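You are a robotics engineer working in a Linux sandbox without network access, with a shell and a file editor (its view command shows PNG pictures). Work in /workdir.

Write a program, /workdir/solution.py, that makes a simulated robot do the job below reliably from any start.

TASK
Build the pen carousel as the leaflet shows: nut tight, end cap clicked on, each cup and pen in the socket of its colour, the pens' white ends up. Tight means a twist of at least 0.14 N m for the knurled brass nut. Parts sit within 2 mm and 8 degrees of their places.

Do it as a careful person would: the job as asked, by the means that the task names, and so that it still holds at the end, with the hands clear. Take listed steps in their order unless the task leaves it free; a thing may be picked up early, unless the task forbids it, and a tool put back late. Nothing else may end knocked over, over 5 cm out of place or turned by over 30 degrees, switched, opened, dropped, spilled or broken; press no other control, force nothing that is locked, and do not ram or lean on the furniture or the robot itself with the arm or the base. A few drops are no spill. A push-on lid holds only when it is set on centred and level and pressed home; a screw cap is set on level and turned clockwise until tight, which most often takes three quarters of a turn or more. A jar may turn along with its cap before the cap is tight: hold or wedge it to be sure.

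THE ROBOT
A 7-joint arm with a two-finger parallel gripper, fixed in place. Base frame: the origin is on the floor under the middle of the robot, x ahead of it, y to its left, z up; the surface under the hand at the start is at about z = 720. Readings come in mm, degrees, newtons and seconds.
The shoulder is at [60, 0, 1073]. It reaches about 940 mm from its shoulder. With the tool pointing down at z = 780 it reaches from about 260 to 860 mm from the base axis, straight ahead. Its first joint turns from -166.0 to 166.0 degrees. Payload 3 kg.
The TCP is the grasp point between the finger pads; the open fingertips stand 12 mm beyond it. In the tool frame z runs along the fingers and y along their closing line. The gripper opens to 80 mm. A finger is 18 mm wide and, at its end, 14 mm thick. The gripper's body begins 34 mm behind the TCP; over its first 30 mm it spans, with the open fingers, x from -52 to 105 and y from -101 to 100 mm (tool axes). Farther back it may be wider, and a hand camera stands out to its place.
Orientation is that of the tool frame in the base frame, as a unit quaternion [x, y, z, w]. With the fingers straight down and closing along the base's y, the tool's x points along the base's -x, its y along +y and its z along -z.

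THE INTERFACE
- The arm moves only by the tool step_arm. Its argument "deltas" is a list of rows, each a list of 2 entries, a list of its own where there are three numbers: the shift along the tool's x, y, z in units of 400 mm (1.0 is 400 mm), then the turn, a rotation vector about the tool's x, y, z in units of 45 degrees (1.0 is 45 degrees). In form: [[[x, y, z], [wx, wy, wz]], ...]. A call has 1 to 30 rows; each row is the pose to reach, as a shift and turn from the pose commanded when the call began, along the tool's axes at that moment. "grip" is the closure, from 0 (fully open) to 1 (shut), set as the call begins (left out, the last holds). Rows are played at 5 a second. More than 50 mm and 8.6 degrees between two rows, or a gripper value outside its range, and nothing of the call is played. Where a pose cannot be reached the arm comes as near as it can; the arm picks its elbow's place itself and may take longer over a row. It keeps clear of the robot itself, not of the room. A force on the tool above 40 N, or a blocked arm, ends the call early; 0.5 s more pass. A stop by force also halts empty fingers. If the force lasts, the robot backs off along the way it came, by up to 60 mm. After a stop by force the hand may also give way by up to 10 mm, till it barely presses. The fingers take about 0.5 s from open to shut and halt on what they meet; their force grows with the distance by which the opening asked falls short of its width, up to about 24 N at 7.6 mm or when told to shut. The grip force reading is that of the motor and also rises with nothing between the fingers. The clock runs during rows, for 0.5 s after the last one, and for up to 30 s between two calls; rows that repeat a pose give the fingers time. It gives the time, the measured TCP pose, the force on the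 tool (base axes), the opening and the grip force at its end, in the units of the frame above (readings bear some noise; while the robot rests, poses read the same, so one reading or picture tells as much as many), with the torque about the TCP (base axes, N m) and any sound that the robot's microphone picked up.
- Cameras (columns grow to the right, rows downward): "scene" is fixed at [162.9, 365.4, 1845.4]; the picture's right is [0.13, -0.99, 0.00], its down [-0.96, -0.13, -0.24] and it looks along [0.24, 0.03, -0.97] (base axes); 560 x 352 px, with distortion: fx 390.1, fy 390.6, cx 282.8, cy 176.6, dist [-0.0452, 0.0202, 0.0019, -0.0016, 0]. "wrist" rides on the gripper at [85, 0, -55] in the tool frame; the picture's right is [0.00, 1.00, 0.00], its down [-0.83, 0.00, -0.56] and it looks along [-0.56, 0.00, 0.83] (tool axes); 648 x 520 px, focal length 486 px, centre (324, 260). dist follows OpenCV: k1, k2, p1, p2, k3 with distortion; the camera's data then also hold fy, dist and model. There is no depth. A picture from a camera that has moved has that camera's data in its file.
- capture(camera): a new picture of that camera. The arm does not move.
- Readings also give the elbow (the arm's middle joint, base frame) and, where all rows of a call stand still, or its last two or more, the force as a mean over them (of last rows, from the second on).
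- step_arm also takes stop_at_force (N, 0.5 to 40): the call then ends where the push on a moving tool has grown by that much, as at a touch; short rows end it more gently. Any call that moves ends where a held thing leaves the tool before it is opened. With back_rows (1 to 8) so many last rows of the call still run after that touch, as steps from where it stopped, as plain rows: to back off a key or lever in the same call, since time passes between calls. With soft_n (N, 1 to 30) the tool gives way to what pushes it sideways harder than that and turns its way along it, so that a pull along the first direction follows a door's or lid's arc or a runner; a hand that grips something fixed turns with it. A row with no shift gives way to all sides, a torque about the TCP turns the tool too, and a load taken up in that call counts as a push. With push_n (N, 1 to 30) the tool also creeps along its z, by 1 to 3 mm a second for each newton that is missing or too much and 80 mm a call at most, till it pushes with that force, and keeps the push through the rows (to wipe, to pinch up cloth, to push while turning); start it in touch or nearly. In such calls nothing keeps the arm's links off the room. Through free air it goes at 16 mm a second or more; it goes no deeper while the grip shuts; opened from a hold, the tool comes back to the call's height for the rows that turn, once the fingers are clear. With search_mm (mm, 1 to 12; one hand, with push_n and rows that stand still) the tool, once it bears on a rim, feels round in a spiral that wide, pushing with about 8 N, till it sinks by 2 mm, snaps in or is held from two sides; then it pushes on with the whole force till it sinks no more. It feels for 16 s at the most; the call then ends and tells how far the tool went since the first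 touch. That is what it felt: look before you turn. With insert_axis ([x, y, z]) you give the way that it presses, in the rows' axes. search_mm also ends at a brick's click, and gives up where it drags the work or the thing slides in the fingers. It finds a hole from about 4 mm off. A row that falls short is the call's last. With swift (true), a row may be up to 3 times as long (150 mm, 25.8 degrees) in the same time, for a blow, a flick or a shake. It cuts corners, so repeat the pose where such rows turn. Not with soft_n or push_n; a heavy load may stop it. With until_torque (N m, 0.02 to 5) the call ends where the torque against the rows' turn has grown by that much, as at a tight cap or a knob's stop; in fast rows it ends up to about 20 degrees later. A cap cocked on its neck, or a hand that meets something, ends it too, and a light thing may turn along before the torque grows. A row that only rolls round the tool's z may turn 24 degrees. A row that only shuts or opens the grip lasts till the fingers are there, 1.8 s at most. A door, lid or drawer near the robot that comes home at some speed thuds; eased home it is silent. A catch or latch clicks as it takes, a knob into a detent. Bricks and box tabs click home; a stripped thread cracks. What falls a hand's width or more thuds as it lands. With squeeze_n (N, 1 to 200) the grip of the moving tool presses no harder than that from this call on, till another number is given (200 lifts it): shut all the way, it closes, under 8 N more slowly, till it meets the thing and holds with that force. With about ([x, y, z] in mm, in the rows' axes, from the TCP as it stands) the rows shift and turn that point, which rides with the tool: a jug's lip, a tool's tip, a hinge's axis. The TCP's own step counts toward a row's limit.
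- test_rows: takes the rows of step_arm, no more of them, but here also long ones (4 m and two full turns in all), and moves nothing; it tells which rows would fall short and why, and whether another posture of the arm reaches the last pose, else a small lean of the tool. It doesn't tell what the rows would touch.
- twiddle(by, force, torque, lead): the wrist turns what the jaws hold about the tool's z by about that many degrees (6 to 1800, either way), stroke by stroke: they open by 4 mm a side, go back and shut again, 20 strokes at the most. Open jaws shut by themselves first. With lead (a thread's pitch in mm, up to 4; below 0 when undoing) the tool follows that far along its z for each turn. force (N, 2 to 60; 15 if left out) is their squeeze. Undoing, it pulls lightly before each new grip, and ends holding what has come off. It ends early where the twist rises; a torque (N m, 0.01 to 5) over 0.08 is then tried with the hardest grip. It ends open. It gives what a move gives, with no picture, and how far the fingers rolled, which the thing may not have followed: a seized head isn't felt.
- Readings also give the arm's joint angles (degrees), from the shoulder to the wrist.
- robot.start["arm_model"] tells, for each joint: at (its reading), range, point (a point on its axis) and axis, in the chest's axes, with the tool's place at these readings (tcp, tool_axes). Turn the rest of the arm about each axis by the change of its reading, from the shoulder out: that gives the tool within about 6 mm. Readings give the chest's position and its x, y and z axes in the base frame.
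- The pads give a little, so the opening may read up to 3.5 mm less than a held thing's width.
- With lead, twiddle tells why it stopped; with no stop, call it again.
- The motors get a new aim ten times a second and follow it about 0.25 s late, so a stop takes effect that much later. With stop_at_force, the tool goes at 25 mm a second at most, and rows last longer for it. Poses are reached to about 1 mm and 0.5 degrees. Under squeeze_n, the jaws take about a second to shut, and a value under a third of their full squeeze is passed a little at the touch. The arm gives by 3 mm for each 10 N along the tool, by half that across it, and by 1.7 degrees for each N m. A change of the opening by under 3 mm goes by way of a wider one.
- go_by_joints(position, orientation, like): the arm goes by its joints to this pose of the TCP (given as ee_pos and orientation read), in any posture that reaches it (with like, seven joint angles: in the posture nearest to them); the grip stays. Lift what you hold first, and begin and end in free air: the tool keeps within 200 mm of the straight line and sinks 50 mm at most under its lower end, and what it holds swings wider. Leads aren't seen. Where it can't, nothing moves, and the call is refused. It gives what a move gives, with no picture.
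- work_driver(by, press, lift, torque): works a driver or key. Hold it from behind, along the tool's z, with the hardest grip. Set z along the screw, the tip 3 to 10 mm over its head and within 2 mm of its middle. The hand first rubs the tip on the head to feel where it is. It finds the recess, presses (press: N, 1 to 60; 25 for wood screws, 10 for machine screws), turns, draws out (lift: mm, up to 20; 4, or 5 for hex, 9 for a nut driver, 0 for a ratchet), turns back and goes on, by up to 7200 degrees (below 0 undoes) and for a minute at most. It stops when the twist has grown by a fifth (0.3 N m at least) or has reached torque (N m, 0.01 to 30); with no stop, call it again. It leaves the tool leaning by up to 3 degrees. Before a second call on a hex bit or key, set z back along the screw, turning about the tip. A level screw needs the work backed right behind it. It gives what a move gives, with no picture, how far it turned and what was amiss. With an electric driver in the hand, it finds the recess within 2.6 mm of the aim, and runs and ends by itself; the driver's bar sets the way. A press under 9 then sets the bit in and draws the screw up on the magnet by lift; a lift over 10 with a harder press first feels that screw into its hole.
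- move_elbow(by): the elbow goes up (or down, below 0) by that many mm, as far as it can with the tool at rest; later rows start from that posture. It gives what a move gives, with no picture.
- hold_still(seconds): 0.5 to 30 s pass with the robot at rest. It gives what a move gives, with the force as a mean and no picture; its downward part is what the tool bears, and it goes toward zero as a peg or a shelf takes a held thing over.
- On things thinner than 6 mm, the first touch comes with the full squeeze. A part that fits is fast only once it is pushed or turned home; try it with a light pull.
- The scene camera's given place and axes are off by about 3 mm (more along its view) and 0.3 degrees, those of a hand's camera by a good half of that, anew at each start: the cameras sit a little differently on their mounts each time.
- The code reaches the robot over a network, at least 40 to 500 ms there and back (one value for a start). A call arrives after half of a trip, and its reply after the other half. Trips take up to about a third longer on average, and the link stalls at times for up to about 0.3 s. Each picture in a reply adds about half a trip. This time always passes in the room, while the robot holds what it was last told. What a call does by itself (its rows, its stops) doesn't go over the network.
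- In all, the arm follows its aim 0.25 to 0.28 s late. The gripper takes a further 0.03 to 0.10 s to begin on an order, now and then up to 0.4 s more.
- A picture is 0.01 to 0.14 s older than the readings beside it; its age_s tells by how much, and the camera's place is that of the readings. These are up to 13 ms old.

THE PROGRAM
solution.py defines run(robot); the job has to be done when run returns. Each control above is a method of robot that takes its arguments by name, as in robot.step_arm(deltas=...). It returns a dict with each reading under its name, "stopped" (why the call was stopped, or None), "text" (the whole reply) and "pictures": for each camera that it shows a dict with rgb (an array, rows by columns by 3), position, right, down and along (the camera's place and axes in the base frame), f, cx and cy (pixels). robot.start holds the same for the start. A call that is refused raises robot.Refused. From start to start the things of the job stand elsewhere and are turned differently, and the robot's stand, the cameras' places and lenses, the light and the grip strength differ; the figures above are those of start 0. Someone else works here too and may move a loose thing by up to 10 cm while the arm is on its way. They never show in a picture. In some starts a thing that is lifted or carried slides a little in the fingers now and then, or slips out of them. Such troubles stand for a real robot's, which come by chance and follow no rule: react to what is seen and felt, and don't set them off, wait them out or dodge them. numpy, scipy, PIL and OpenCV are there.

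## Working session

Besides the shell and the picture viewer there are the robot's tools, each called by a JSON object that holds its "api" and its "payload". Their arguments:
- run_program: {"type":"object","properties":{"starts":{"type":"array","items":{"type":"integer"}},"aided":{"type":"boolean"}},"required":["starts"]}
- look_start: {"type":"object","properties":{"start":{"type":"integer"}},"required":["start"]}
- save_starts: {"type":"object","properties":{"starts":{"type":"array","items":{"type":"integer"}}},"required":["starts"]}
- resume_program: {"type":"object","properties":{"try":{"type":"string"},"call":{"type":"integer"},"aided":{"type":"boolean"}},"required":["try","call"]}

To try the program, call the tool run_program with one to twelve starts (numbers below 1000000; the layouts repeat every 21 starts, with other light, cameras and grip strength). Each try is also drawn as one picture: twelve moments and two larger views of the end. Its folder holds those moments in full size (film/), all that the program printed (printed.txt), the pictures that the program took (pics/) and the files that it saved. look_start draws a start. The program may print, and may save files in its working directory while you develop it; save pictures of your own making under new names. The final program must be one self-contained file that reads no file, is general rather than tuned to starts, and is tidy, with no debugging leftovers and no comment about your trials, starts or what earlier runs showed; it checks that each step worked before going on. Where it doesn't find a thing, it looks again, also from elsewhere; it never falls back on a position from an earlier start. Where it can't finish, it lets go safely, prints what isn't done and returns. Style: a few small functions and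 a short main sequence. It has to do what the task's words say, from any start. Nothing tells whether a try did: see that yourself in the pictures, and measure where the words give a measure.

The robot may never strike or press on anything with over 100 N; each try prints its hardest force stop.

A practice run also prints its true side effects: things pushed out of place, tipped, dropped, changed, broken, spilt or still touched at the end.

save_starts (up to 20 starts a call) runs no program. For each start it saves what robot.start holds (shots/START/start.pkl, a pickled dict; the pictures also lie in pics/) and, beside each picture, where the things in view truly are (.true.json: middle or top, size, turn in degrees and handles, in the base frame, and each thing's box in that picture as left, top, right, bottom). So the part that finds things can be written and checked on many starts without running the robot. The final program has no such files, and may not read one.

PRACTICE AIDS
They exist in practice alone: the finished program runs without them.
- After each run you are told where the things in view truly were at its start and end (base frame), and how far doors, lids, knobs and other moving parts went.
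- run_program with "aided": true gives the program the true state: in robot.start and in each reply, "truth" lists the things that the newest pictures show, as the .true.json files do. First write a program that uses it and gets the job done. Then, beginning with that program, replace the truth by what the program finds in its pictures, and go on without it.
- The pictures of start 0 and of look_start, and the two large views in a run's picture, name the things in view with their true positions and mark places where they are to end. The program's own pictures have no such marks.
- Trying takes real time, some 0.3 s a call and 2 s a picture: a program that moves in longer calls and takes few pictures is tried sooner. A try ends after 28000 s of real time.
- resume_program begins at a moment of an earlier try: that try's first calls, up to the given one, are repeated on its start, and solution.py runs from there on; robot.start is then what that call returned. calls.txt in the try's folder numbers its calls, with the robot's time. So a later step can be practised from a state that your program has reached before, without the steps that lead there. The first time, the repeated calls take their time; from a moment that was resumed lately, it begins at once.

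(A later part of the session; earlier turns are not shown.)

View /workdir/v/sc0.png

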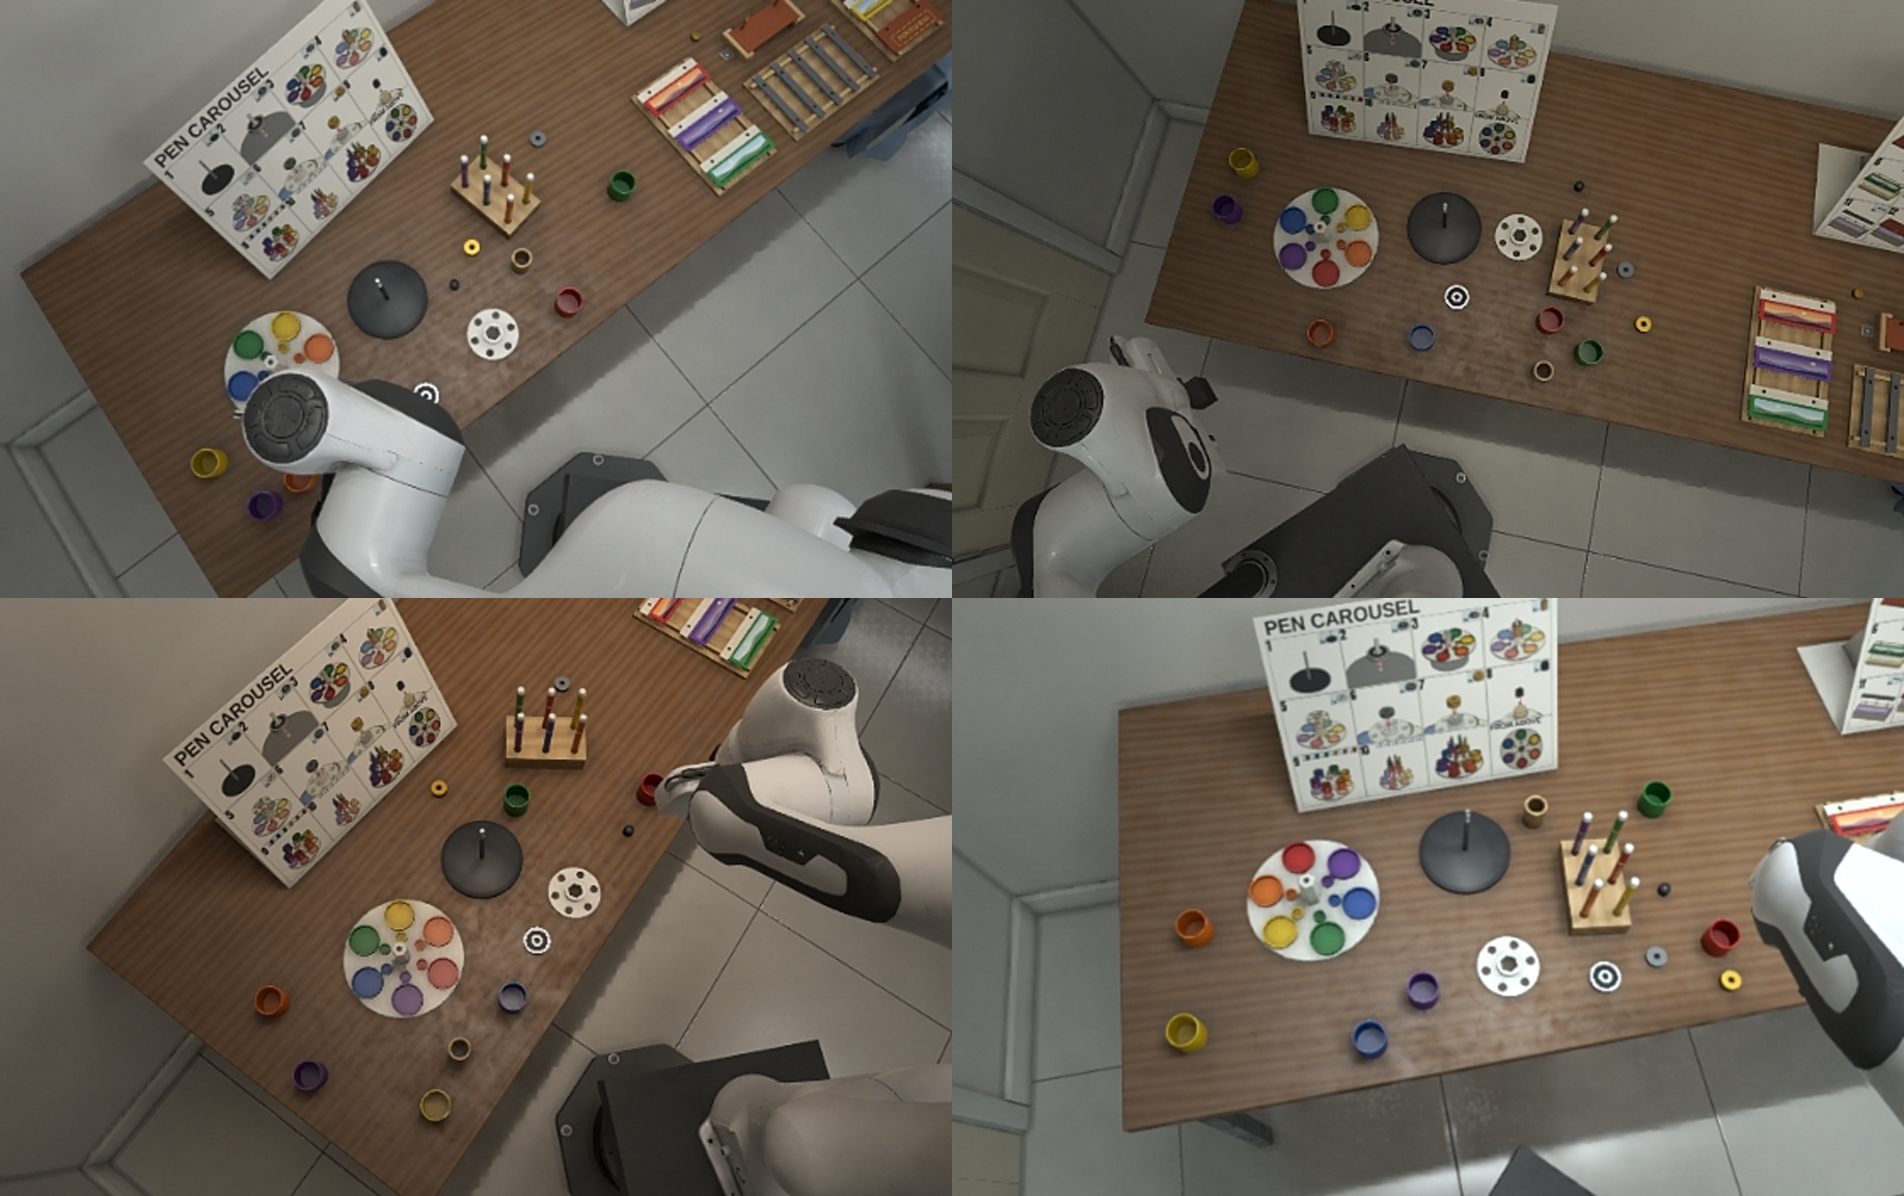

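View /workdir/v/sc4.png

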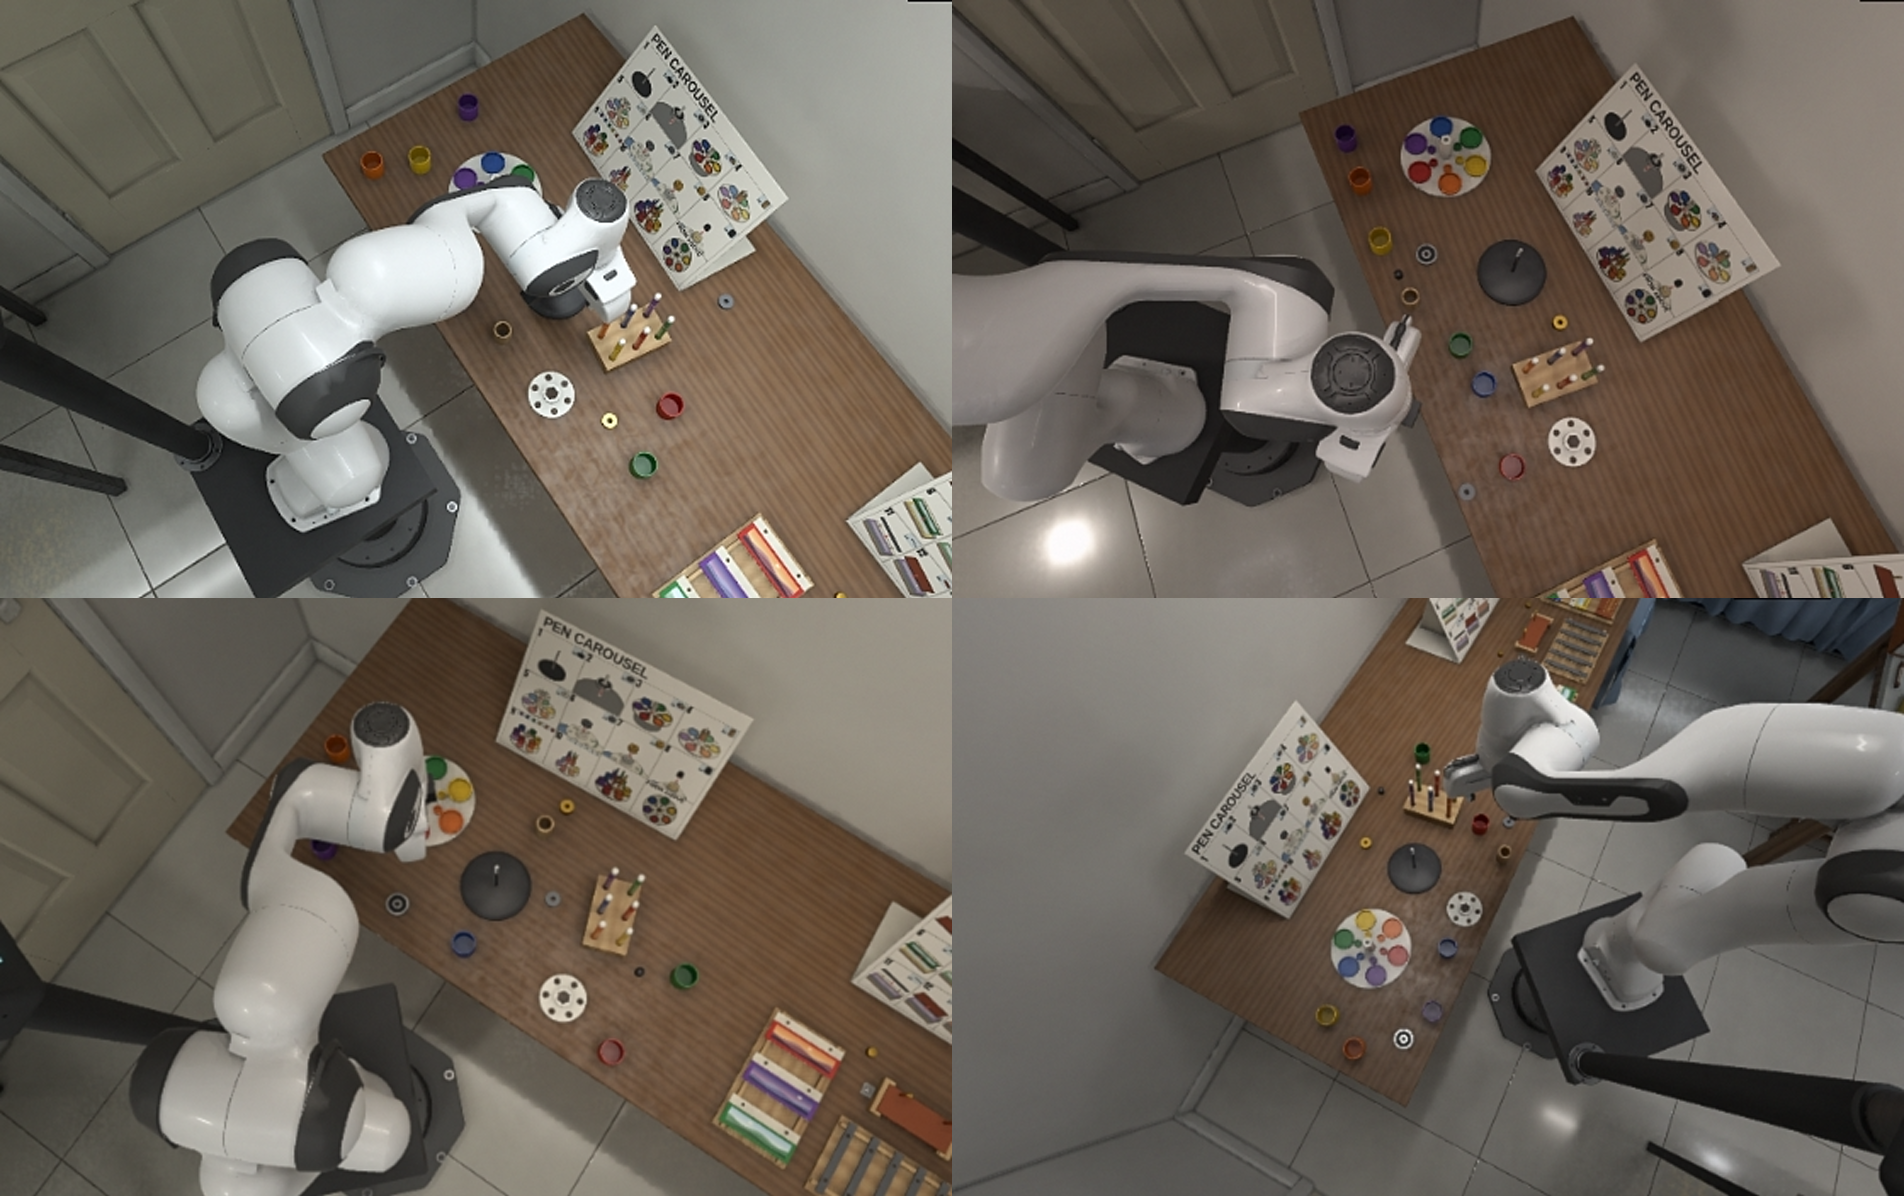

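View /workdir/v/sc8.png

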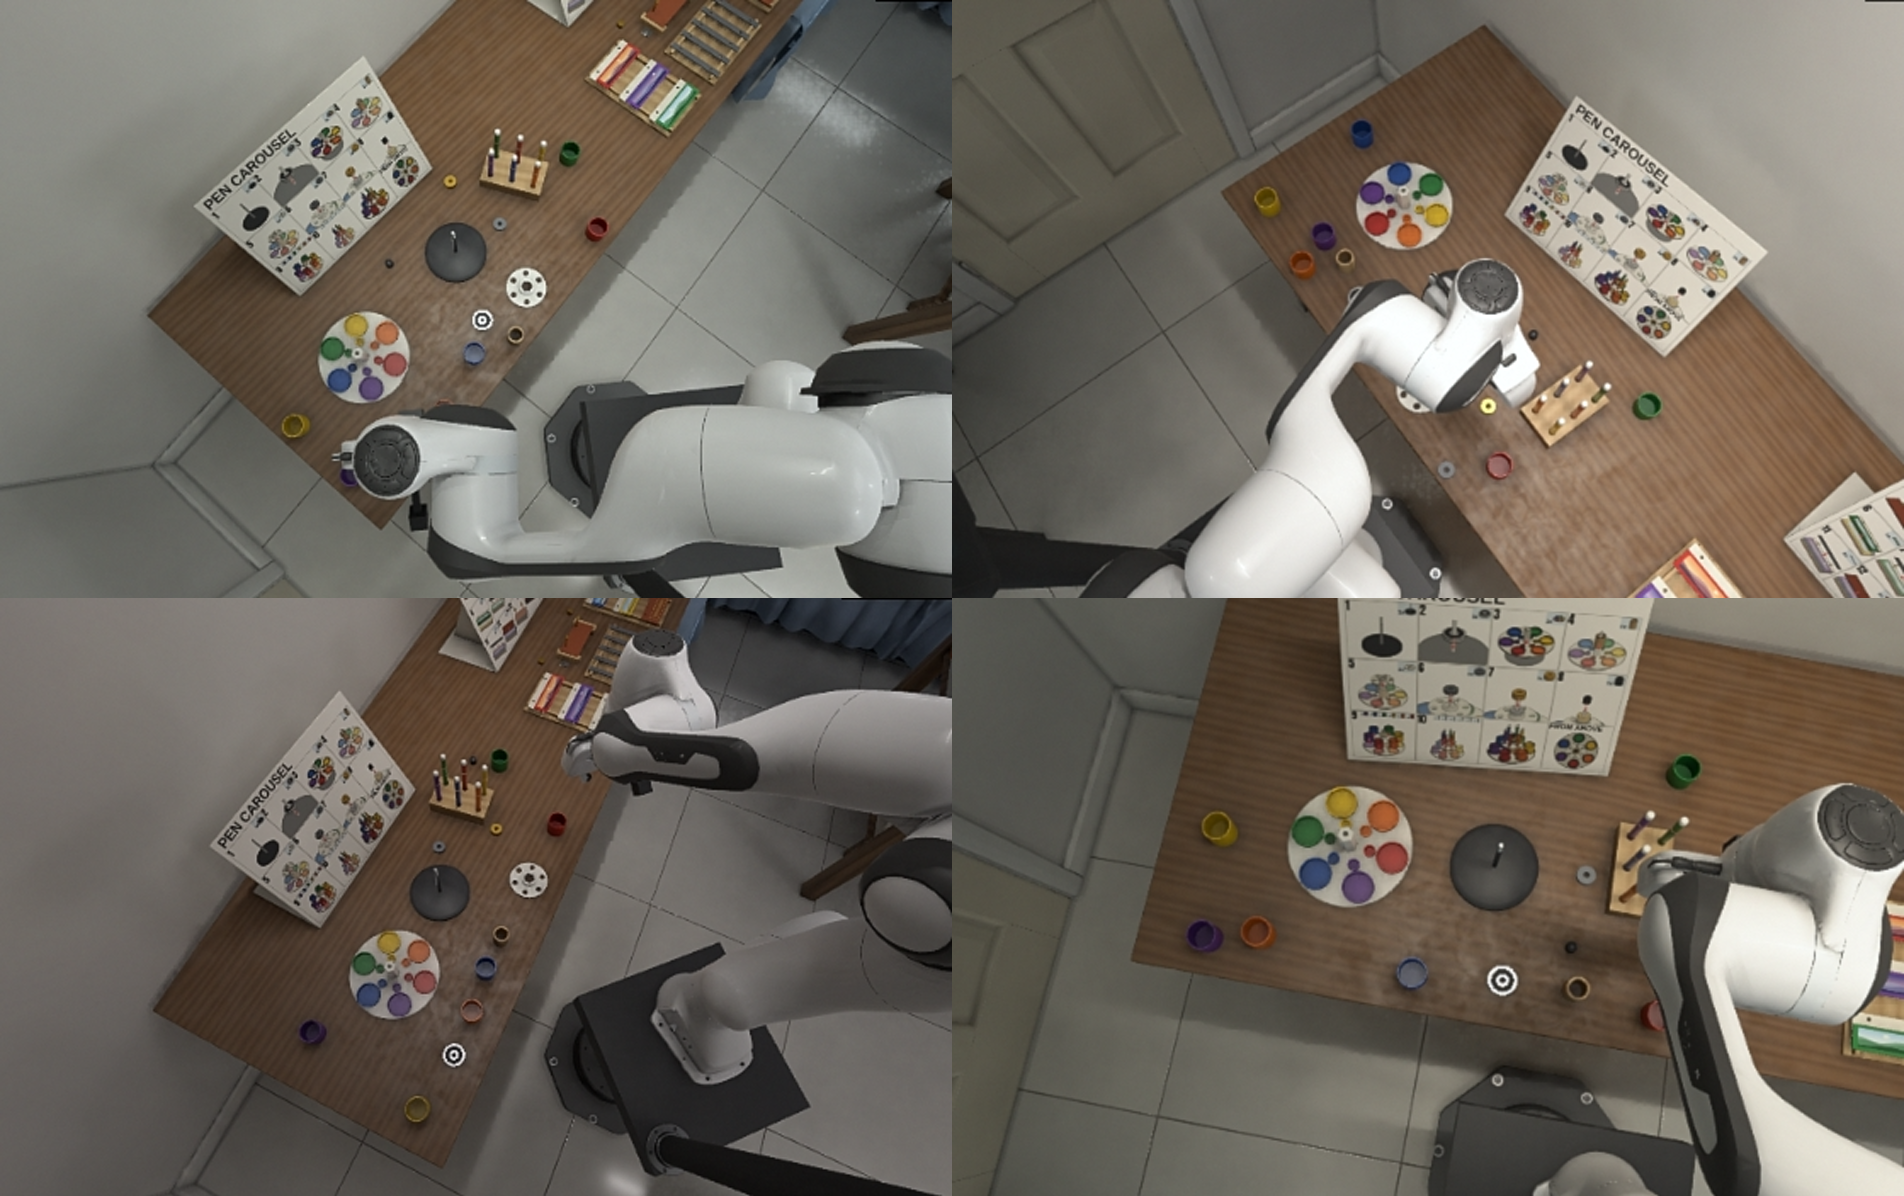

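```bash
cd /workdir; python3 - <<E
import json,pickle,numpy as np
for i in range(20):
    d=pickle.load(open(f'shots/{i}/start.pkl','rb'))
    T={}
    for c in ['scene','wrist']:
        for t in json.load(open(f'/workdir/shots/{i}/pics/000_{c}.true.json'))['things']: T[t['name']]=t
    print(i,d['ee_pos'],d['orientation'],d['joint angles'],d['chest position'],d['pictures']['scene']['position'],d['pictures']['wrist']['f'],d['pictures']['wrist'].get('dist'), len(T))
    print('    ',[(n.split()[0]+n.split()[-1],int(np.hypot(*t['centre'][:2]))) for n,t in T.items()])
E
```

```text
0 [176.6, 516.9, 1054.1] [0.0, 1.0, 0.0, 0.0] [76.6, -2.0, 0.7, 123.5, 0.0, 58.5, 77.3] [0.2, 0.1, 1072.9] [ 162.9  365.4 1845.4] 485.8 None 16
     [('carouselfoot', 695), ('sealedbearing', 533), ('carouselturntable', 767), ('woodensleeve', 609), ('penring', 528), ('nyloncollar', 823), ('redcup', 510), ('redpen', 748), ('orangecup', 652), ('orangepen', 683), ('yellowcup', 804), ('yellowpen', 703), ('greencup', 695), ('greenpen', 794), ('bluecup', 582), ('bluepen', 729)]
1 [-35.4, 401.7, 1004.5] [0.0, 1.0, 0.0, 0.0] [64.4, -23.0, 38.8, 148.2, 18.2, 51.5, 89.3] [0.1, -0.2, 1073.0] [ 228.3  213.1 1824.5] 485.8 None 16
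     [('carouselfoot', 669), ('sealedbearing', 542), ('carouselturntable', 657), ('woodensleeve', 473), ('penring', 685), ('nyloncollar', 722), ('redcup', 559), ('redpen', 688), ('orangecup', 476), ('orangepen', 626), ('yellowcup', 836), ('yellowpen', 640), ('greencup', 549), ('greenpen', 735), ('bluecup', 456), ('bluepen', 674)]
2 [484.7, 21.5, 967.7] [0.0, 1.0, 0.0, 0.0] [2.3, -12.0, 0.6, 149.0, 0.2, 43.0, 2.8] [0.2, 0.1, 1073.1] [ 162.2  407.5 1785.7] 485.8 None 16
     [('carouselfoot', 647), ('sealedbearing', 481), ('carouselturntable', 638), ('woodensleeve', 490), ('penring', 506), ('nyloncollar', 881), ('redcup', 624), ('redpen', 792), ('orangecup', 793), ('orangepen', 729), ('yellowcup', 502), ('yellowpen', 773), ('greencup', 693), ('greenpen', 814), ('bluecup', 452), ('bluepen', 749)]
3 [484.8, 70.5, 998.5] [0.0, 1.0, 0.0, 0.0] [7.9, -14.4, 1.5, 146.1, 0.5, 48.3, 9.0] [0.0, 0.1, 1072.9] [  25.1  254.6 1724.4] 485.8 None 16
     [('carouselfoot', 700), ('sealedbearing', 486), ('carouselturntable', 714), ('woodensleeve', 743), ('penring', 509), ('nyloncollar', 528), ('redcup', 577), ('redpen', 623), ('orangecup', 773), ('orangepen', 568), ('yellowcup', 666), ('yellowpen', 574), ('greencup', 780), ('greenpen', 672), ('bluecup', 483), ('bluepen', 618)]
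4 [529.8, -2.8, 978.0] [0.001, 1.0, 0.0, 0.0] [2.5, -5.8, -2.9, 140.3, -0.4, 45.4, 0.0] [-0.1, -0.1, 1072.8] [ 137.3 -300.2 2137.1] 485.8 None 16
     [('carouselfoot', 579), ('carouselturntable', 666), ('woodensleeve', 427), ('penring', 449), ('nyloncollar', 850), ('redcup', 655), ('redpen', 630), ('orangecup', 644), ('orangepen', 580), ('yellowcup', 673), ('yellowpen', 581), ('greencup', 584), ('greenpen', 681), ('bluepen', 630), ('purplecup', 828), ('purplepen', 680)]
5 [459.8, 154.6, 1027.3] [0.0, 1.0, 0.0, 0.0] [20.0, -17.4, 1.1, 144.3, 0.4, 53.0, 20.8] [0.1, 0.1, 1072.9] [ 551.5  118.1 1775.8] 485.8 None 16
     [('carouselfoot', 758), ('sealedbearing', 616), ('carouselturntable', 785), ('woodensleeve', 546), ('penring', 812), ('nyloncollar', 632), ('redcup', 703), ('redpen', 787), ('orangecup', 609), ('orangepen', 726), ('yellowcup', 550), ('yellowpen', 740), ('greencup', 613), ('greenpen', 836), ('bluecup', 647), ('bluepen', 775)]
6 [254.0, 433.6, 1031.8] [0.0, 1.0, 0.0, 0.0] [65.1, -9.7, 0.8, 135.8, 0.2, 53.9, 65.8] [-0.0, 0.0, 1073.0] [ 285.3  -12.2 2126.3] 485.8 None 16
     [('carouselfoot', 535), ('sealedbearing', 416), ('carouselturntable', 639), ('woodensleeve', 685), ('penring', 487), ('nyloncollar', 587), ('redcup', 533), ('redpen', 664), ('orangecup', 721), ('orangepen', 594), ('yellowpen', 627), ('greencup', 710), ('greenpen', 702), ('bluecup', 403), ('bluepen', 633), ('purplecup', 513)]
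7 [403.3, 220.3, 1033.7] [0.0, 1.0, 0.0, 0.0] [32.6, -21.7, 0.1, 147.4, 0.0, 54.4, 32.6] [0.0, -0.1, 1073.1] [   6.1  478.8 1775. ] 485.8 None 16
     [('carouselfoot', 569), ('sealedbearing', 546), ('carouselturntable', 611), ('woodensleeve', 401), ('penring', 407), ('nyloncollar', 470), ('redcup', 506), ('redpen', 642), ('orangecup', 657), ('orangepen', 576), ('yellowcup', 706), ('yellowpen', 597), ('greencup', 774), ('greenpen', 687), ('bluecup', 424), ('bluepen', 623)]
8 [120.8, 532.4, 1014.0] [0.0, 1.0, 0.0, 0.0] [83.3, 1.7, 0.2, 125.4, 0.0, 53.0, 83.5] [0.0, 0.1, 1073.0] [ 154.2  435.  1824.3] 485.8 None 16
     [('carouselfoot', 689), ('sealedbearing', 545), ('carouselturntable', 737), ('woodensleeve', 466), ('penring', 521), ('nyloncollar', 672), ('redcup', 551), ('redpen', 769), ('orangecup', 536), ('orangepen', 700), ('yellowcup', 833), ('yellowpen', 736), ('greencup', 746), ('greenpen', 806), ('bluecup', 521), ('bluepen', 736)]
9 [406.7, 97.0, 1054.6] [0.0, 1.0, 0.0, 0.0] [15.1, -32.8, 0.6, 152.9, 0.3, 59.8, 15.4] [-0.0, 0.0, 1072.9] [ 176.1  -98.  2117.7] 485.8 None 16
     [('carouselfoot', 576), ('sealedbearing', 533), ('carouselturntable', 745), ('woodensleeve', 599), ('penring', 394), ('nyloncollar', 304), ('redcup', 383), ('redpen', 544), ('orangecup', 593), ('orangepen', 495), ('yellowcup', 739), ('yellowpen', 495), ('greencup', 674), ('greenpen', 594), ('bluecup', 888), ('bluepen', 545)]
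10 [505.6, 52.0, 1008.5] [0.0, 1.0, 0.0, 0.0] [5.6, -12.3, 1.1, 142.3, 0.3, 50.0, 6.4] [0.1, -0.0, 1073.0] [  56.5  471.4 1757.6] 485.8 None 16
     [('carouselfoot', 643), ('sealedbearing', 518), ('carouselturntable', 663), ('woodensleeve', 467), ('penring', 497), ('nyloncollar', 714), ('redcup', 566), ('redpen', 772), ('orangecup', 483), ('orangepen', 704), ('yellowcup', 600), ('yellowpen', 729), ('greencup', 797), ('greenpen', 815), ('bluecup', 472), ('bluepen', 748)]
11 [438.1, -10.3, 1054.5] [0.001, 1.0, 0.0, 0.0] [-0.5, -29.0, -1.1, 150.1, -0.6, 58.9, -1.1] [-0.0, 0.0, 1072.9] [ 232.4  267.6 1827.2] 485.8 None 16
     [('carouselfoot', 568), ('sealedbearing', 394), ('carouselturntable', 686), ('woodensleeve', 361), ('penring', 449), ('nyloncollar', 540), ('redcup', 342), ('redpen', 550), ('orangecup', 660), ('orangepen', 500), ('yellowcup', 825), ('yellowpen', 500), ('greencup', 727), ('greenpen', 600), ('bluecup', 461), ('bluepen', 550)]
12 [429.4, 133.4, 997.9] [0.0, 1.0, 0.0, 0.0] [18.0, -21.3, 1.8, 152.7, 0.9, 48.5, 19.2] [0.1, 0.1, 1072.9] [ 478.2  101.1 1837.2] 485.8 None 16
     [('carouselfoot', 636), ('sealedbearing', 512), ('carouselturntable', 660), ('woodensleeve', 508), ('penring', 516), ('nyloncollar', 751), ('redcup', 686), ('redpen', 714), ('orangecup', 557), ('orangepen', 647), ('yellowcup', 635), ('yellowpen', 672), ('greencup', 724), ('greenpen', 758), ('bluecup', 468), ('bluepen', 691)]
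13 [153.5, 465.2, 997.4] [0.0, 1.0, 0.0, 0.0] [78.4, -6.9, 0.2, 138.3, 0.0, 48.6, 78.6] [-0.1, 0.1, 1073.0] [ 499.5  -96.  1775.7] 485.8 None 16
     [('carouselfoot', 594), ('sealedbearing', 423), ('carouselturntable', 560), ('woodensleeve', 504), ('penring', 468), ('nyloncollar', 615), ('redcup', 553), ('redpen', 727), ('orangecup', 781), ('orangepen', 658), ('yellowcup', 608), ('yellowpen', 690), ('greencup', 841), ('greenpen', 766), ('bluecup', 372), ('bluepen', 697)]
14 [418.1, 246.3, 1022.0] [0.0, 1.0, 0.0, 0.0] [34.4, -15.9, 0.1, 143.8, 0.0, 52.1, 34.5] [-0.1, -0.2, 1072.9] [ 337.6  188.3 1790. ] 485.8 None 16
     [('carouselfoot', 649), ('sealedbearing', 470), ('carouselturntable', 696), ('woodensleeve', 769), ('penring', 483), ('nyloncollar', 798), ('redcup', 604), ('redpen', 671), ('orangecup', 716), ('orangepen', 607), ('yellowcup', 810), ('yellowpen', 625), ('greencup', 701), ('greenpen', 717), ('bluecup', 506), ('bluepen', 655)]
15 [413.5, 71.9, 1012.8] [0.0, 1.0, 0.0, 0.0] [11.5, -29.1, 0.0, 156.8, 0.0, 52.3, 11.5] [0.0, -0.2, 1073.1] [ 278.1  201.8 1795.7] 485.8 None 16
     [('carouselfoot', 758), ('sealedbearing', 531), ('carouselturntable', 799), ('woodensleeve', 809), ('penring', 566), ('nyloncollar', 548), ('redcup', 768), ('redpen', 719), ('orangecup', 661), ('orangepen', 680), ('yellowcup', 763), ('yellowpen', 669), ('greencup', 657), ('greenpen', 767), ('bluecup', 628), ('bluepen', 729)]
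16 [460.1, 319.0, 960.9] [0.0, 1.0, 0.0, 0.0] [38.4, 2.5, 0.2, 133.2, 0.0, 44.3, 38.6] [-0.0, 0.1, 1073.1] [ 126.9  151.1 2161.5] 485.8 None 16
     [('carouselfoot', 632), ('sealedbearing', 411), ('carouselturntable', 682), ('woodensleeve', 498), ('penring', 517), ('nyloncollar', 769), ('redcup', 726), ('redpen', 742), ('orangecup', 527), ('orangepen', 687), ('yellowcup', 842), ('yellowpen', 692), ('greencup', 550), ('greenpen', 792), ('bluecup', 643), ('bluepen', 737)]
17 [-18.9, 418.6, 970.3] [0.0, 1.0, 0.0, 0.0] [57.7, -16.6, 43.8, 148.3, 16.2, 45.0, 88.6] [-0.0, -0.0, 1072.9] [ 162.2  297.1 1755.9] 485.8 None 16
     [('carouselfoot', 709), ('sealedbearing', 582), ('carouselturntable', 830), ('woodensleeve', 555), ('penring', 556), ('nyloncollar', 715), ('redcup', 766), ('redpen', 750), ('orangecup', 627), ('orangepen', 696), ('yellowcup', 822), ('yellowpen', 701), ('greencup', 867), ('greenpen', 800), ('bluecup', 572), ('bluepen', 746)]
18 [137.5, 505.6, 996.7] [0.0, 1.0, 0.0, 0.0] [80.5, -0.9, 0.7, 131.4, 0.0, 49.5, 81.3] [0.1, 0.1, 1073.0] [ 204.5   99.2 1784.9] 485.8 None 16
     [('carouselfoot', 713), ('sealedbearing', 499), ('carouselturntable', 698), ('woodensleeve', 583), ('penring', 582), ('nyloncollar', 629), ('redcup', 595), ('redpen', 792), ('orangecup', 794), ('orangepen', 726), ('yellowcup', 684), ('yellowpen', 767), ('greencup', 786), ('greenpen', 821), ('bluecup', 540), ('bluepen', 752)]
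19 [84.3, 503.4, 998.6] [0.0, 1.0, 0.0, 0.0] [83.8, -2.2, 3.4, 132.7, 0.2, 49.5, 87.0] [0.1, 0.0, 1073.0] [ 251.7   76.2 2137.7] 485.8 None 16
     [('carouselfoot', 661), ('sealedbearing', 395), ('carouselturntable', 649), ('woodensleeve', 741), ('penring', 510), ('nyloncollar', 810), ('redcup', 543), ('redpen', 706), ('orangecup', 511), ('orangepen', 644), ('yellowcup', 681), ('yellowpen', 660), ('greencup', 616), ('greenpen', 754), ('bluecup', 531), ('bluepen', 692)]
```

```bash
mkdir -p /workdir/dev; cd /workdir/dev; cat > base0.py <<'E'
import numpy as np, cv2, pickle
from scipy.spatial.transform import Rotation as Rot
TABLE=720.
CAM_P=np.array([85.,0,-55]); 
def down(yaw, tilt=0.):
    return (Rot.from_euler('z',yaw,degrees=True)*Rot.from_euler('y',tilt,degrees=True)*Rot.from_quat([0,1,0,0])).as_matrix()
class Arm:
    def __init__(s,robot):
        s.r=robot; s.take(robot.start); s.n=0
    def take(s,r):
        s.last=r; s.p=np.array(r['ee_pos'],float); s.R=Rot.from_quat(r['orientation']).as_matrix(); return r
    def rows(s,p,R,step=45.,turn=8.):
        d=s.R.T@(np.asarray(p,float)-s.p); w=Rot.from_matrix(s.R.T@R).as_rotvec(degrees=True)
        n=max(1,int(np.ceil(max(np.linalg.norm(d)/step,np.linalg.norm(w)/turn))))
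        return [[(d*k/n/400).tolist(),(w*k/n/45).tolist()] for k in range(1,n+1)]
    def go(s,p,R=None,step=45.,turn=8.,**kw):
        R=s.R if R is None else R
        while True:
            rows=s.rows(p,R,step,turn)
            r=s.take(s.r.step_arm(deltas=rows[:30],**kw))
            if r['stopped']: print('STOP',r['stopped'])
            if len(rows)<=30 or r['stopped']: return r
    def shot(s,cam='wrist'):
        r=s.take(s.r.capture(camera=cam)); return r['pictures'][cam]
    def look(s,target,dist,yaw,pitch):
        # pitch: camera's lean from straight down
        R=down(yaw,34.2-pitch)
        along=R@np.array([-.562,0,.827])
        s.go(np.asarray(target)-along*dist-R@CAM_P,R)
        return s.shot()
def ray(c,uv):
    uv=np.asarray(uv,float).reshape(-1,1,2)
    K=np.array([[c['f'],0,c['cx']],[0,c.get('fy',c['f']),c['cy']],[0,0,1]])
    n=cv2.undistortPoints(uv,K,np.asarray(c.get('dist',np.zeros(5)),float)).reshape(-1,2)
    return n[:,:1]*np.asarray(c['right'])+n[:,1:]*np.asarray(c['down'])+np.asarray(c['along'])
def onplane(c,uv,z):
    d=ray(c,uv); o=np.asarray(c['position']); return o+d*((z-o[2])/d[:,2:])
E
python3 - <<E
from base0 import *
d=pickle.load(open('../shots/0/start.pkl','rb'))
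c=d['pictures']['scene']
print(onplane(c,np.array([[272,277],[434,119]])/1.7,720))
for z in (900,950,1000):print(onplane(c,np.array([[144,160],[350,-5]])/1.7,z))
print(onplane(c,np.array([[20,274],[215,597],[950,45]])/1.7,720))
print(onplane(c,np.array([[472,247],[454,285],[265,506],[465,160]])/1.7,730))
print(down(0,34.2)@np.array([-.562,0,.827]))
E
```

```text
[[429.95268074 773.72935941 720.        ]
 [773.19813591 536.11240284 720.        ]]
[[547.512146   949.13739217 900.        ]
 [886.27079715 683.4832316  900.        ]]
[[527.17090706 918.26488359 950.        ]
 [848.0134036  666.6605517  950.        ]]
[[ 506.82966811  887.39237502 1000.        ]
 [ 809.75601006  649.83787179 1000.        ]]
[[ 376.0821134  1226.68932506  720.        ]
 [ -99.5097929   755.88252523  720.        ]
 [1080.03710715 -453.10822862  720.        ]]
[[528.50476072 430.1661881  730.        ]
 [455.4672148  451.75608176 730.        ]
 [ 49.01628156 702.10000687 730.        ]
 [692.78419829 465.70368269 730.        ]]
[-2.36707414e-05  0.00000000e+00 -9.99886493e-01]
```

```bash
cd /workdir/dev; cat > e1.py <<'E'
def run(robot):
    a=Arm(robot)
    n=np.array([.569,.822,0]); t=np.array([.822,-.569,0]); b=np.array([601.5,655,720.]); up=n*155+[0,0,245]
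    a.go([400,450,1054],down(55))
    a.look(b+up*.5,400,55.3,57.7)
    for v in (.72,.45,.2):
        for u in (-150,-50,50,150):
            a.look(b+up*v+t*u,190,55.3,50 if v>.3 else 40)
    a.go(a.p+[0,0,100])
    a.go([400,450,1054],down(55))
    for p in ([528,430,730],[455,451,730],[257,467,730],[508,337,750],[378,369,730],[272,718,750],[414,559,780],[753,334,730],[446,248,740]):
        a.go([a.p[0],a.p[1],960])
        y=np.degrees(np.arctan2(p[1],p[0]))
        a.go([p[0],p[1],960],down(y))
        a.look(p,260,y,20)
        print(a.last['text'])
E
cat base0.py e1.py > ../solution.py
```

```text
(no output)
```

{"api": "run_program", "payload": {"starts": [0], "aided": true}}

```text
start 0: the program crashed; ended at 4 s after 3 calls; force stops 0; side effects: none; picture: runs/002_start0/film.png
truly, at the start (base frame, mm): carousel foot middle [414.0, 559.0, 784.0], turned -44.0 degrees; sealed bearing middle [257.0, 467.0, 725.0], turned 38.0 degrees; carousel turntable middle [272.0, 718.0, 754.0], turned -25.0 degrees; wooden sleeve middle [508.0, 337.0, 743.0], turned 123.0 degrees; pen ring middle [378.0, 369.0, 728.0], turned -91.0 degrees; nylon collar middle [753.0, 334.0, 724.0], turned -29.0 degrees; red clip cup middle [446.0, 248.0, 741.0], turned -127.0 degrees; red felt pen middle [643.0, 384.0, 795.0], turned -34.0 degrees; orange clip cup middle [100.0, 645.0, 741.0], turned 124.0 degrees; orange felt pen middle [575.0, 369.0, 795.0], turned -34.0 degrees; yellow clip cup middle [102.0, 798.0, 741.0], turned -165.0 degrees; yellow felt pen middle [615.0, 342.0, 795.0], turned -34.0 degrees; green clip cup middle [673.0, 175.0, 741.0], turned -146.0 degrees; green felt pen middle [671.0, 425.0, 795.0], turned -34.0 degrees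; blue clip cup middle [180.0, 554.0, 741.0], turned 29.0 degrees; blue felt pen middle [603.0, 411.0, 795.0], turned -34.0 degrees
truly, at the end (base frame, mm): carousel foot middle [414.0, 559.0, 784.0], turned -44.0 degrees; sealed bearing middle [257.0, 467.0, 725.0], turned 38.0 degrees; carousel turntable middle [272.0, 718.0, 754.0], turned -25.0 degrees; wooden sleeve middle [508.0, 337.0, 743.0], turned 123.0 degrees; nylon collar middle [753.0, 334.0, 724.0], turned -29.0 degrees; red felt pen middle [643.0, 384.0, 795.0], turned -34.0 degrees; orange clip cup middle [100.0, 645.0, 741.0], turned 124.0 degrees; yellow clip cup middle [102.0, 798.0, 741.0], turned -165.0 degrees; yellow felt pen middle [615.0, 342.0, 795.0], turned -34.0 degrees; green clip cup middle [673.0, 175.0, 741.0], turned -146.0 degrees; blue clip cup middle [180.0, 554.0, 741.0], turned 29.0 degrees; purple clip cup middle [49.0, 694.0, 741.0], turned -121.0 degrees; carousel leaflet middle [648.0, 729.0, 853.0], turned -35.0 degrees; pen block middle [623.0, 397.0, 738.0], turned -34.0 degrees
Traceback (most recent call last):
  File "solution.py", line 42, in run
    a.look(b+up*.5,400,55.3,57.7)
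    ~~~~~~^^^^^^^^^^^^^^^^^^^^^^^
  File "solution.py", line 30, in look
    return s.shot()
           ~~~~~~^^
  File "solution.py", line 24, in shot
    r=s.take(s.r.capture(camera=cam)); return r['pictures'][cam]
  File "solution.py", line 11, in take
    s.last=r; s.p=np.array(r['ee_pos'],float); s.R=Rot.from_quat(r['orientation']).as_matrix(); return r
                           ~^^^^^^^^^^
KeyError: 'ee_pos'
```

```bash
cd /workdir/dev; ls -R ../runs | head -40; cat ../runs/002_start0/calls.txt; sed -i "s/r=s.take(s.r.capture(camera=cam)); return/r=s.r.capture(camera=cam); print(r.keys(), r['text']) if s.n==0 else 0; s.n+=1; return/" base0.py; cat base0.py e1.py > ../solution.py
```

```text
../runs:
002_start0

../runs/002_start0:
calls.txt
film
film.png
pics
printed.txt
solution.py

../runs/002_start0/film:
00_0s.png
01_0s.png
02_0s.png
03_0s.png
04_0s.png
05_0s.png
06_4s.png
07_4s.png
08_4s.png
09_4s.png
10_4s.png
11_4s.png

../runs/002_start0/pics:
000_scene.json
000_scene.png
000_wrist.json
000_wrist.png
003_wrist.json
003_wrist.png
1 2.1 s step_arm
2 3.5 s step_arm
3 3.6 s capture
```

{"api": "run_program", "payload": {"starts": [0], "aided": true}}

```text
start 0: the program ran to its end; ended at 68 s after 65 calls; force stops 0; side effects: none; picture: runs/003_start0/film.png
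truly, at the start (base frame, mm): carousel foot middle [414.0, 559.0, 784.0], turned -44.0 degrees; sealed bearing middle [257.0, 467.0, 725.0], turned 38.0 degrees; carousel turntable middle [272.0, 718.0, 754.0], turned -25.0 degrees; wooden sleeve middle [508.0, 337.0, 743.0], turned 123.0 degrees; pen ring middle [378.0, 369.0, 728.0], turned -91.0 degrees; nylon collar middle [753.0, 334.0, 724.0], turned -29.0 degrees; red clip cup middle [446.0, 248.0, 741.0], turned -127.0 degrees; red felt pen middle [643.0, 384.0, 795.0], turned -34.0 degrees; orange clip cup middle [100.0, 645.0, 741.0], turned 124.0 degrees; orange felt pen middle [575.0, 369.0, 795.0], turned -34.0 degrees; yellow clip cup middle [102.0, 798.0, 741.0], turned -165.0 degrees; yellow felt pen middle [615.0, 342.0, 795.0], turned -34.0 degrees; green clip cup middle [673.0, 175.0, 741.0], turned -146.0 degrees; green felt pen middle [671.0, 425.0, 795.0], turned -34.0 degrees; blue clip cup middle [180.0, 554.0, 741.0], turned 29.0 degrees; blue felt pen middle [603.0, 411.0, 795.0], turned -34.0 degrees
truly, at the end (base frame, mm): carousel foot middle [414.0, 559.0, 784.0], turned -44.0 degrees; sealed bearing middle [257.0, 467.0, 725.0], turned 38.0 degrees; carousel turntable middle [272.0, 718.0, 754.0], turned -25.0 degrees; wooden sleeve middle [508.0, 337.0, 743.0], turned 123.0 degrees; pen ring middle [378.0, 369.0, 728.0], turned -91.0 degrees; nylon collar middle [753.0, 334.0, 724.0], turned -29.0 degrees; red clip cup middle [446.0, 248.0, 741.0], turned -127.0 degrees; red felt pen middle [643.0, 384.0, 795.0], turned -34.0 degrees; orange clip cup middle [100.0, 645.0, 741.0], turned 124.0 degrees; orange felt pen middle [575.0, 369.0, 795.0], turned -34.0 degrees; yellow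 clip cup middle [102.0, 798.0, 741.0], turned -165.0 degrees; yellow felt pen middle [615.0, 342.0, 795.0], turned -34.0 degrees; green clip cup middle [673.0, 175.0, 741.0], turned -146.0 degrees; green felt pen middle [671.0, 425.0, 795.0], turned -34.0 degrees; blue clip cup middle [180.0, 554.0, 741.0], turned 29.0 degrees; blue felt pen middle [603.0, 411.0, 795.0], turned -34.0 degrees
.038, -0.116]
ft_force: [0.3, -0.5, -0.7]
ft_torque: [0.0, 0.01, 0.01]
gripper_width: 79.8
gripper_force: 0.1
joint angles: [42.7, 17.4, -6.1, 116.4, 2.6, 60.3, 1.5]
elbow: [193.9, 109.1, 1349.4]
joints allow a turn about the tool's z of: [120.0, -220.0]
chest position: [0.2, 0.1, 1072.9]
chest axes: [[1.0, 0.0, 0.0], [0.0, 1.0, 0.0], [0.0, 0.0, 1.0]]
clock: 46.7
ee_pos: [364.1, 355.3, 898.1]
orientation: [-0.377, 0.918, -0.046, -0.113]
ft_force: [0.3, 0.4, 0.0]
ft_torque: [-0.03, 0.03, 0.0]
gripper_width: 79.8
gripper_force: 0.0
joint angles: [48.1, 9.0, 1.1, 133.0, 1.1, 52.0, 3.7]
elbow: [144.7, 97.8, 1373.8]
joints allow a turn about the tool's z of: [120.0, -210.0]
chest position: [0.2, 0.1, 1072.9]
chest axes: [[1.0, 0.0, 0.0], [0.0, 1.0, 0.0], [0.0, 0.0, 1.0]]
clock: 51.7
ee_pos: [263.4, 699.1, 920.7]
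orientation: [-0.566, 0.816, -0.069, -0.097]
ft_force: [0.4, -0.2, 0.9]
ft_torque: [0.07, -0.05, 0.02]
gripper_width: 79.8
gripper_force: 0.1
joint angles: [68.6, 53.5, 8.8, 56.8, -5.9, 83.8, 6.6]
elbow: [157.8, 288.2, 1196.3]
joints allow a turn about the tool's z of: [120.0, -230.0]
chest position: [0.2, 0.0, 1072.9]
chest axes: [[1.0, 0.0, 0.0], [0.0, 1.0, 0.0001], [0.0, -0.0001, 1.0]]
clock: 57.1
ee_pos: [402.4, 540.6, 949.8]
orientation: [-0.447, 0.886, -0.054, -0.109]
ft_force: [-0.1, 0.7, 0.7]
ft_torque: [-0.01, -0.01, 0.02]
gripper_width: 79.8
gripper_force: 0.1
joint angles: [54.7, 31.1, 3.3, 90.3, -0.6, 72.6, 4.3]
elbow: [189.6, 193.9, 1302.2]
joints allow a turn about the tool's z of: [120.0, -240.0]
chest position: [0.2, 0.1, 1072.9]
chest axes: [[1.0, 0.0, 0.0], [0.0, 1.0, 0.0], [0.0, 0.0, 1.0]]
clock: 62.2
ee_pos: [734.5, 325.3, 899.9]
orientation: [-0.206, 0.971, -0.026, -0.121]
ft_force: [-0.7, 0.2, -0.7]
ft_torque: [-0.01, -0.01, 0.0]
gripper_width: 79.8
gripper_force: 0.1
joint angles: [28.2, 65.4, -6.6, 38.1, 6.1, 91.0, 0.1]
elbow: [348.6, 144.1, 1130.7]
joints allow a turn about the tool's z of: [120.0, -210.0]
chest position: [0.2, 0.1, 1072.9]
chest axes: [[1.0, 0.0, 0.0], [0.0, 1.0, 0.0], [0.0, 0.0, 1.0]]
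clock: 68.2
ee_pos: [428.4, 239.0, 911.1]
orientation: [-0.251, 0.96, -0.029, -0.121]
ft_force: [0.1, 0.9, -0.5]
ft_torque: [-0.01, 0.01, 0.01]
gripper_width: 79.8
gripper_force: 0.0
joint angles: [44.4, 3.6, -11.8, 138.1, 2.3, 52.7, 1.6]
elbow: [142.1, 51.7, 1382.2]
joints allow a turn about the tool's z of: [110.0, -210.0]
chest position: [0.2, 0.1, 1072.9]
chest axes: [[1.0, 0.0, 0.0001], [0.0, 1.0, 0.0], [-0.0001, 0.0, 1.0]]
```

```bash
cd /workdir; head -20 runs/003_start0/printed.txt; ls runs/003_start0/pics; cat > dev/mont.py <<'E'
import cv2,sys,numpy as np
def mont(files,out,cols=3,scale=1.0):
    ims=[]
    for f in files:
        im=cv2.imread(f); im=cv2.resize(im,(int(648*scale),int(520*scale)),interpolation=cv2.INTER_CUBIC if scale>1 else cv2.INTER_AREA)
        cv2.putText(im,f.split('/')[-1][:-4],(4,16),0,.5,(0,255,255),1); ims.append(im)
    while len(ims)%cols: ims.append(ims[0]*0)
    cv2.imwrite(out,np.vstack([np.hstack(ims[i:i+cols]) for i in range(0,len(ims),cols)]))
if __name__=='__main__': mont(sys.argv[4:],sys.argv[1],int(sys.argv[2]),float(sys.argv[3]))
E
f=($(ls runs/003_start0/pics/*wrist.png)); python3 dev/mont.py v/a.png 3 1 ${f[@]:2:6};  python3 dev/mont.py v/b.png 3 1 ${f[@]:8:6}; python3 dev/mont.py v/c.png 3 1 ${f[@]:14:9}
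```

```text
dict_keys(['stopped', 'text', 'taken', 'truth', 'pictures']) taken
clock: 29.3
ee_pos: [514.4, 420.4, 899.0]
orientation: [-0.335, 0.935, -0.043, -0.111]
ft_force: [0.6, 0.3, -0.1]
ft_torque: [-0.04, 0.01, 0.0]
gripper_width: 79.8
gripper_force: 0.1
joint angles: [46.2, 31.1, -4.1, 98.4, 2.9, 64.3, 1.4]
elbow: [226.9, 163.8, 1301.1]
joints allow a turn about the tool's z of: [140.0, -240.0]
chest position: [0.3, 0.2, 1072.9]
chest axes: [[1.0, 0.0, -0.0001], [0.0, 1.0, -0.0002], [0.0001, 0.0002, 1.0]]
clock: 32.9
ee_pos: [441.2, 437.3, 902.7]
orientation: [-0.378, 0.918, -0.045, -0.113]
ft_force: [-0.6, 0.1, -0.1]
ft_torque: [0.01, -0.02, -0.01]
gripper_width: 79.8
gripper_force: 0.0
000_scene.json
000_scene.png
000_wrist.json
000_wrist.png
003_wrist.json
003_wrist.png
006_wrist.json
006_wrist.png
008_wrist.json
008_wrist.png
010_wrist.json
010_wrist.png
012_wrist.json
012_wrist.png
014_wrist.json
014_wrist.png
017_wrist.json
017_wrist.png
019_wrist.json
019_wrist.png
021_wrist.json
021_wrist.png
023_wrist.json
023_wrist.png
026_wrist.json
026_wrist.png
028_wrist.json
028_wrist.png
030_wrist.json
030_wrist.png
037_wrist.json
037_wrist.png
042_wrist.json
042_wrist.png
047_wrist.json
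047_wrist.png
052_wrist.json
052_wrist.png
056_wrist.json
056_wrist.png
061_wrist.json
061_wrist.png
066_wrist.json
066_wrist.png
070_wrist.json
070_wrist.png
076_wrist.json
076_wrist.png
```

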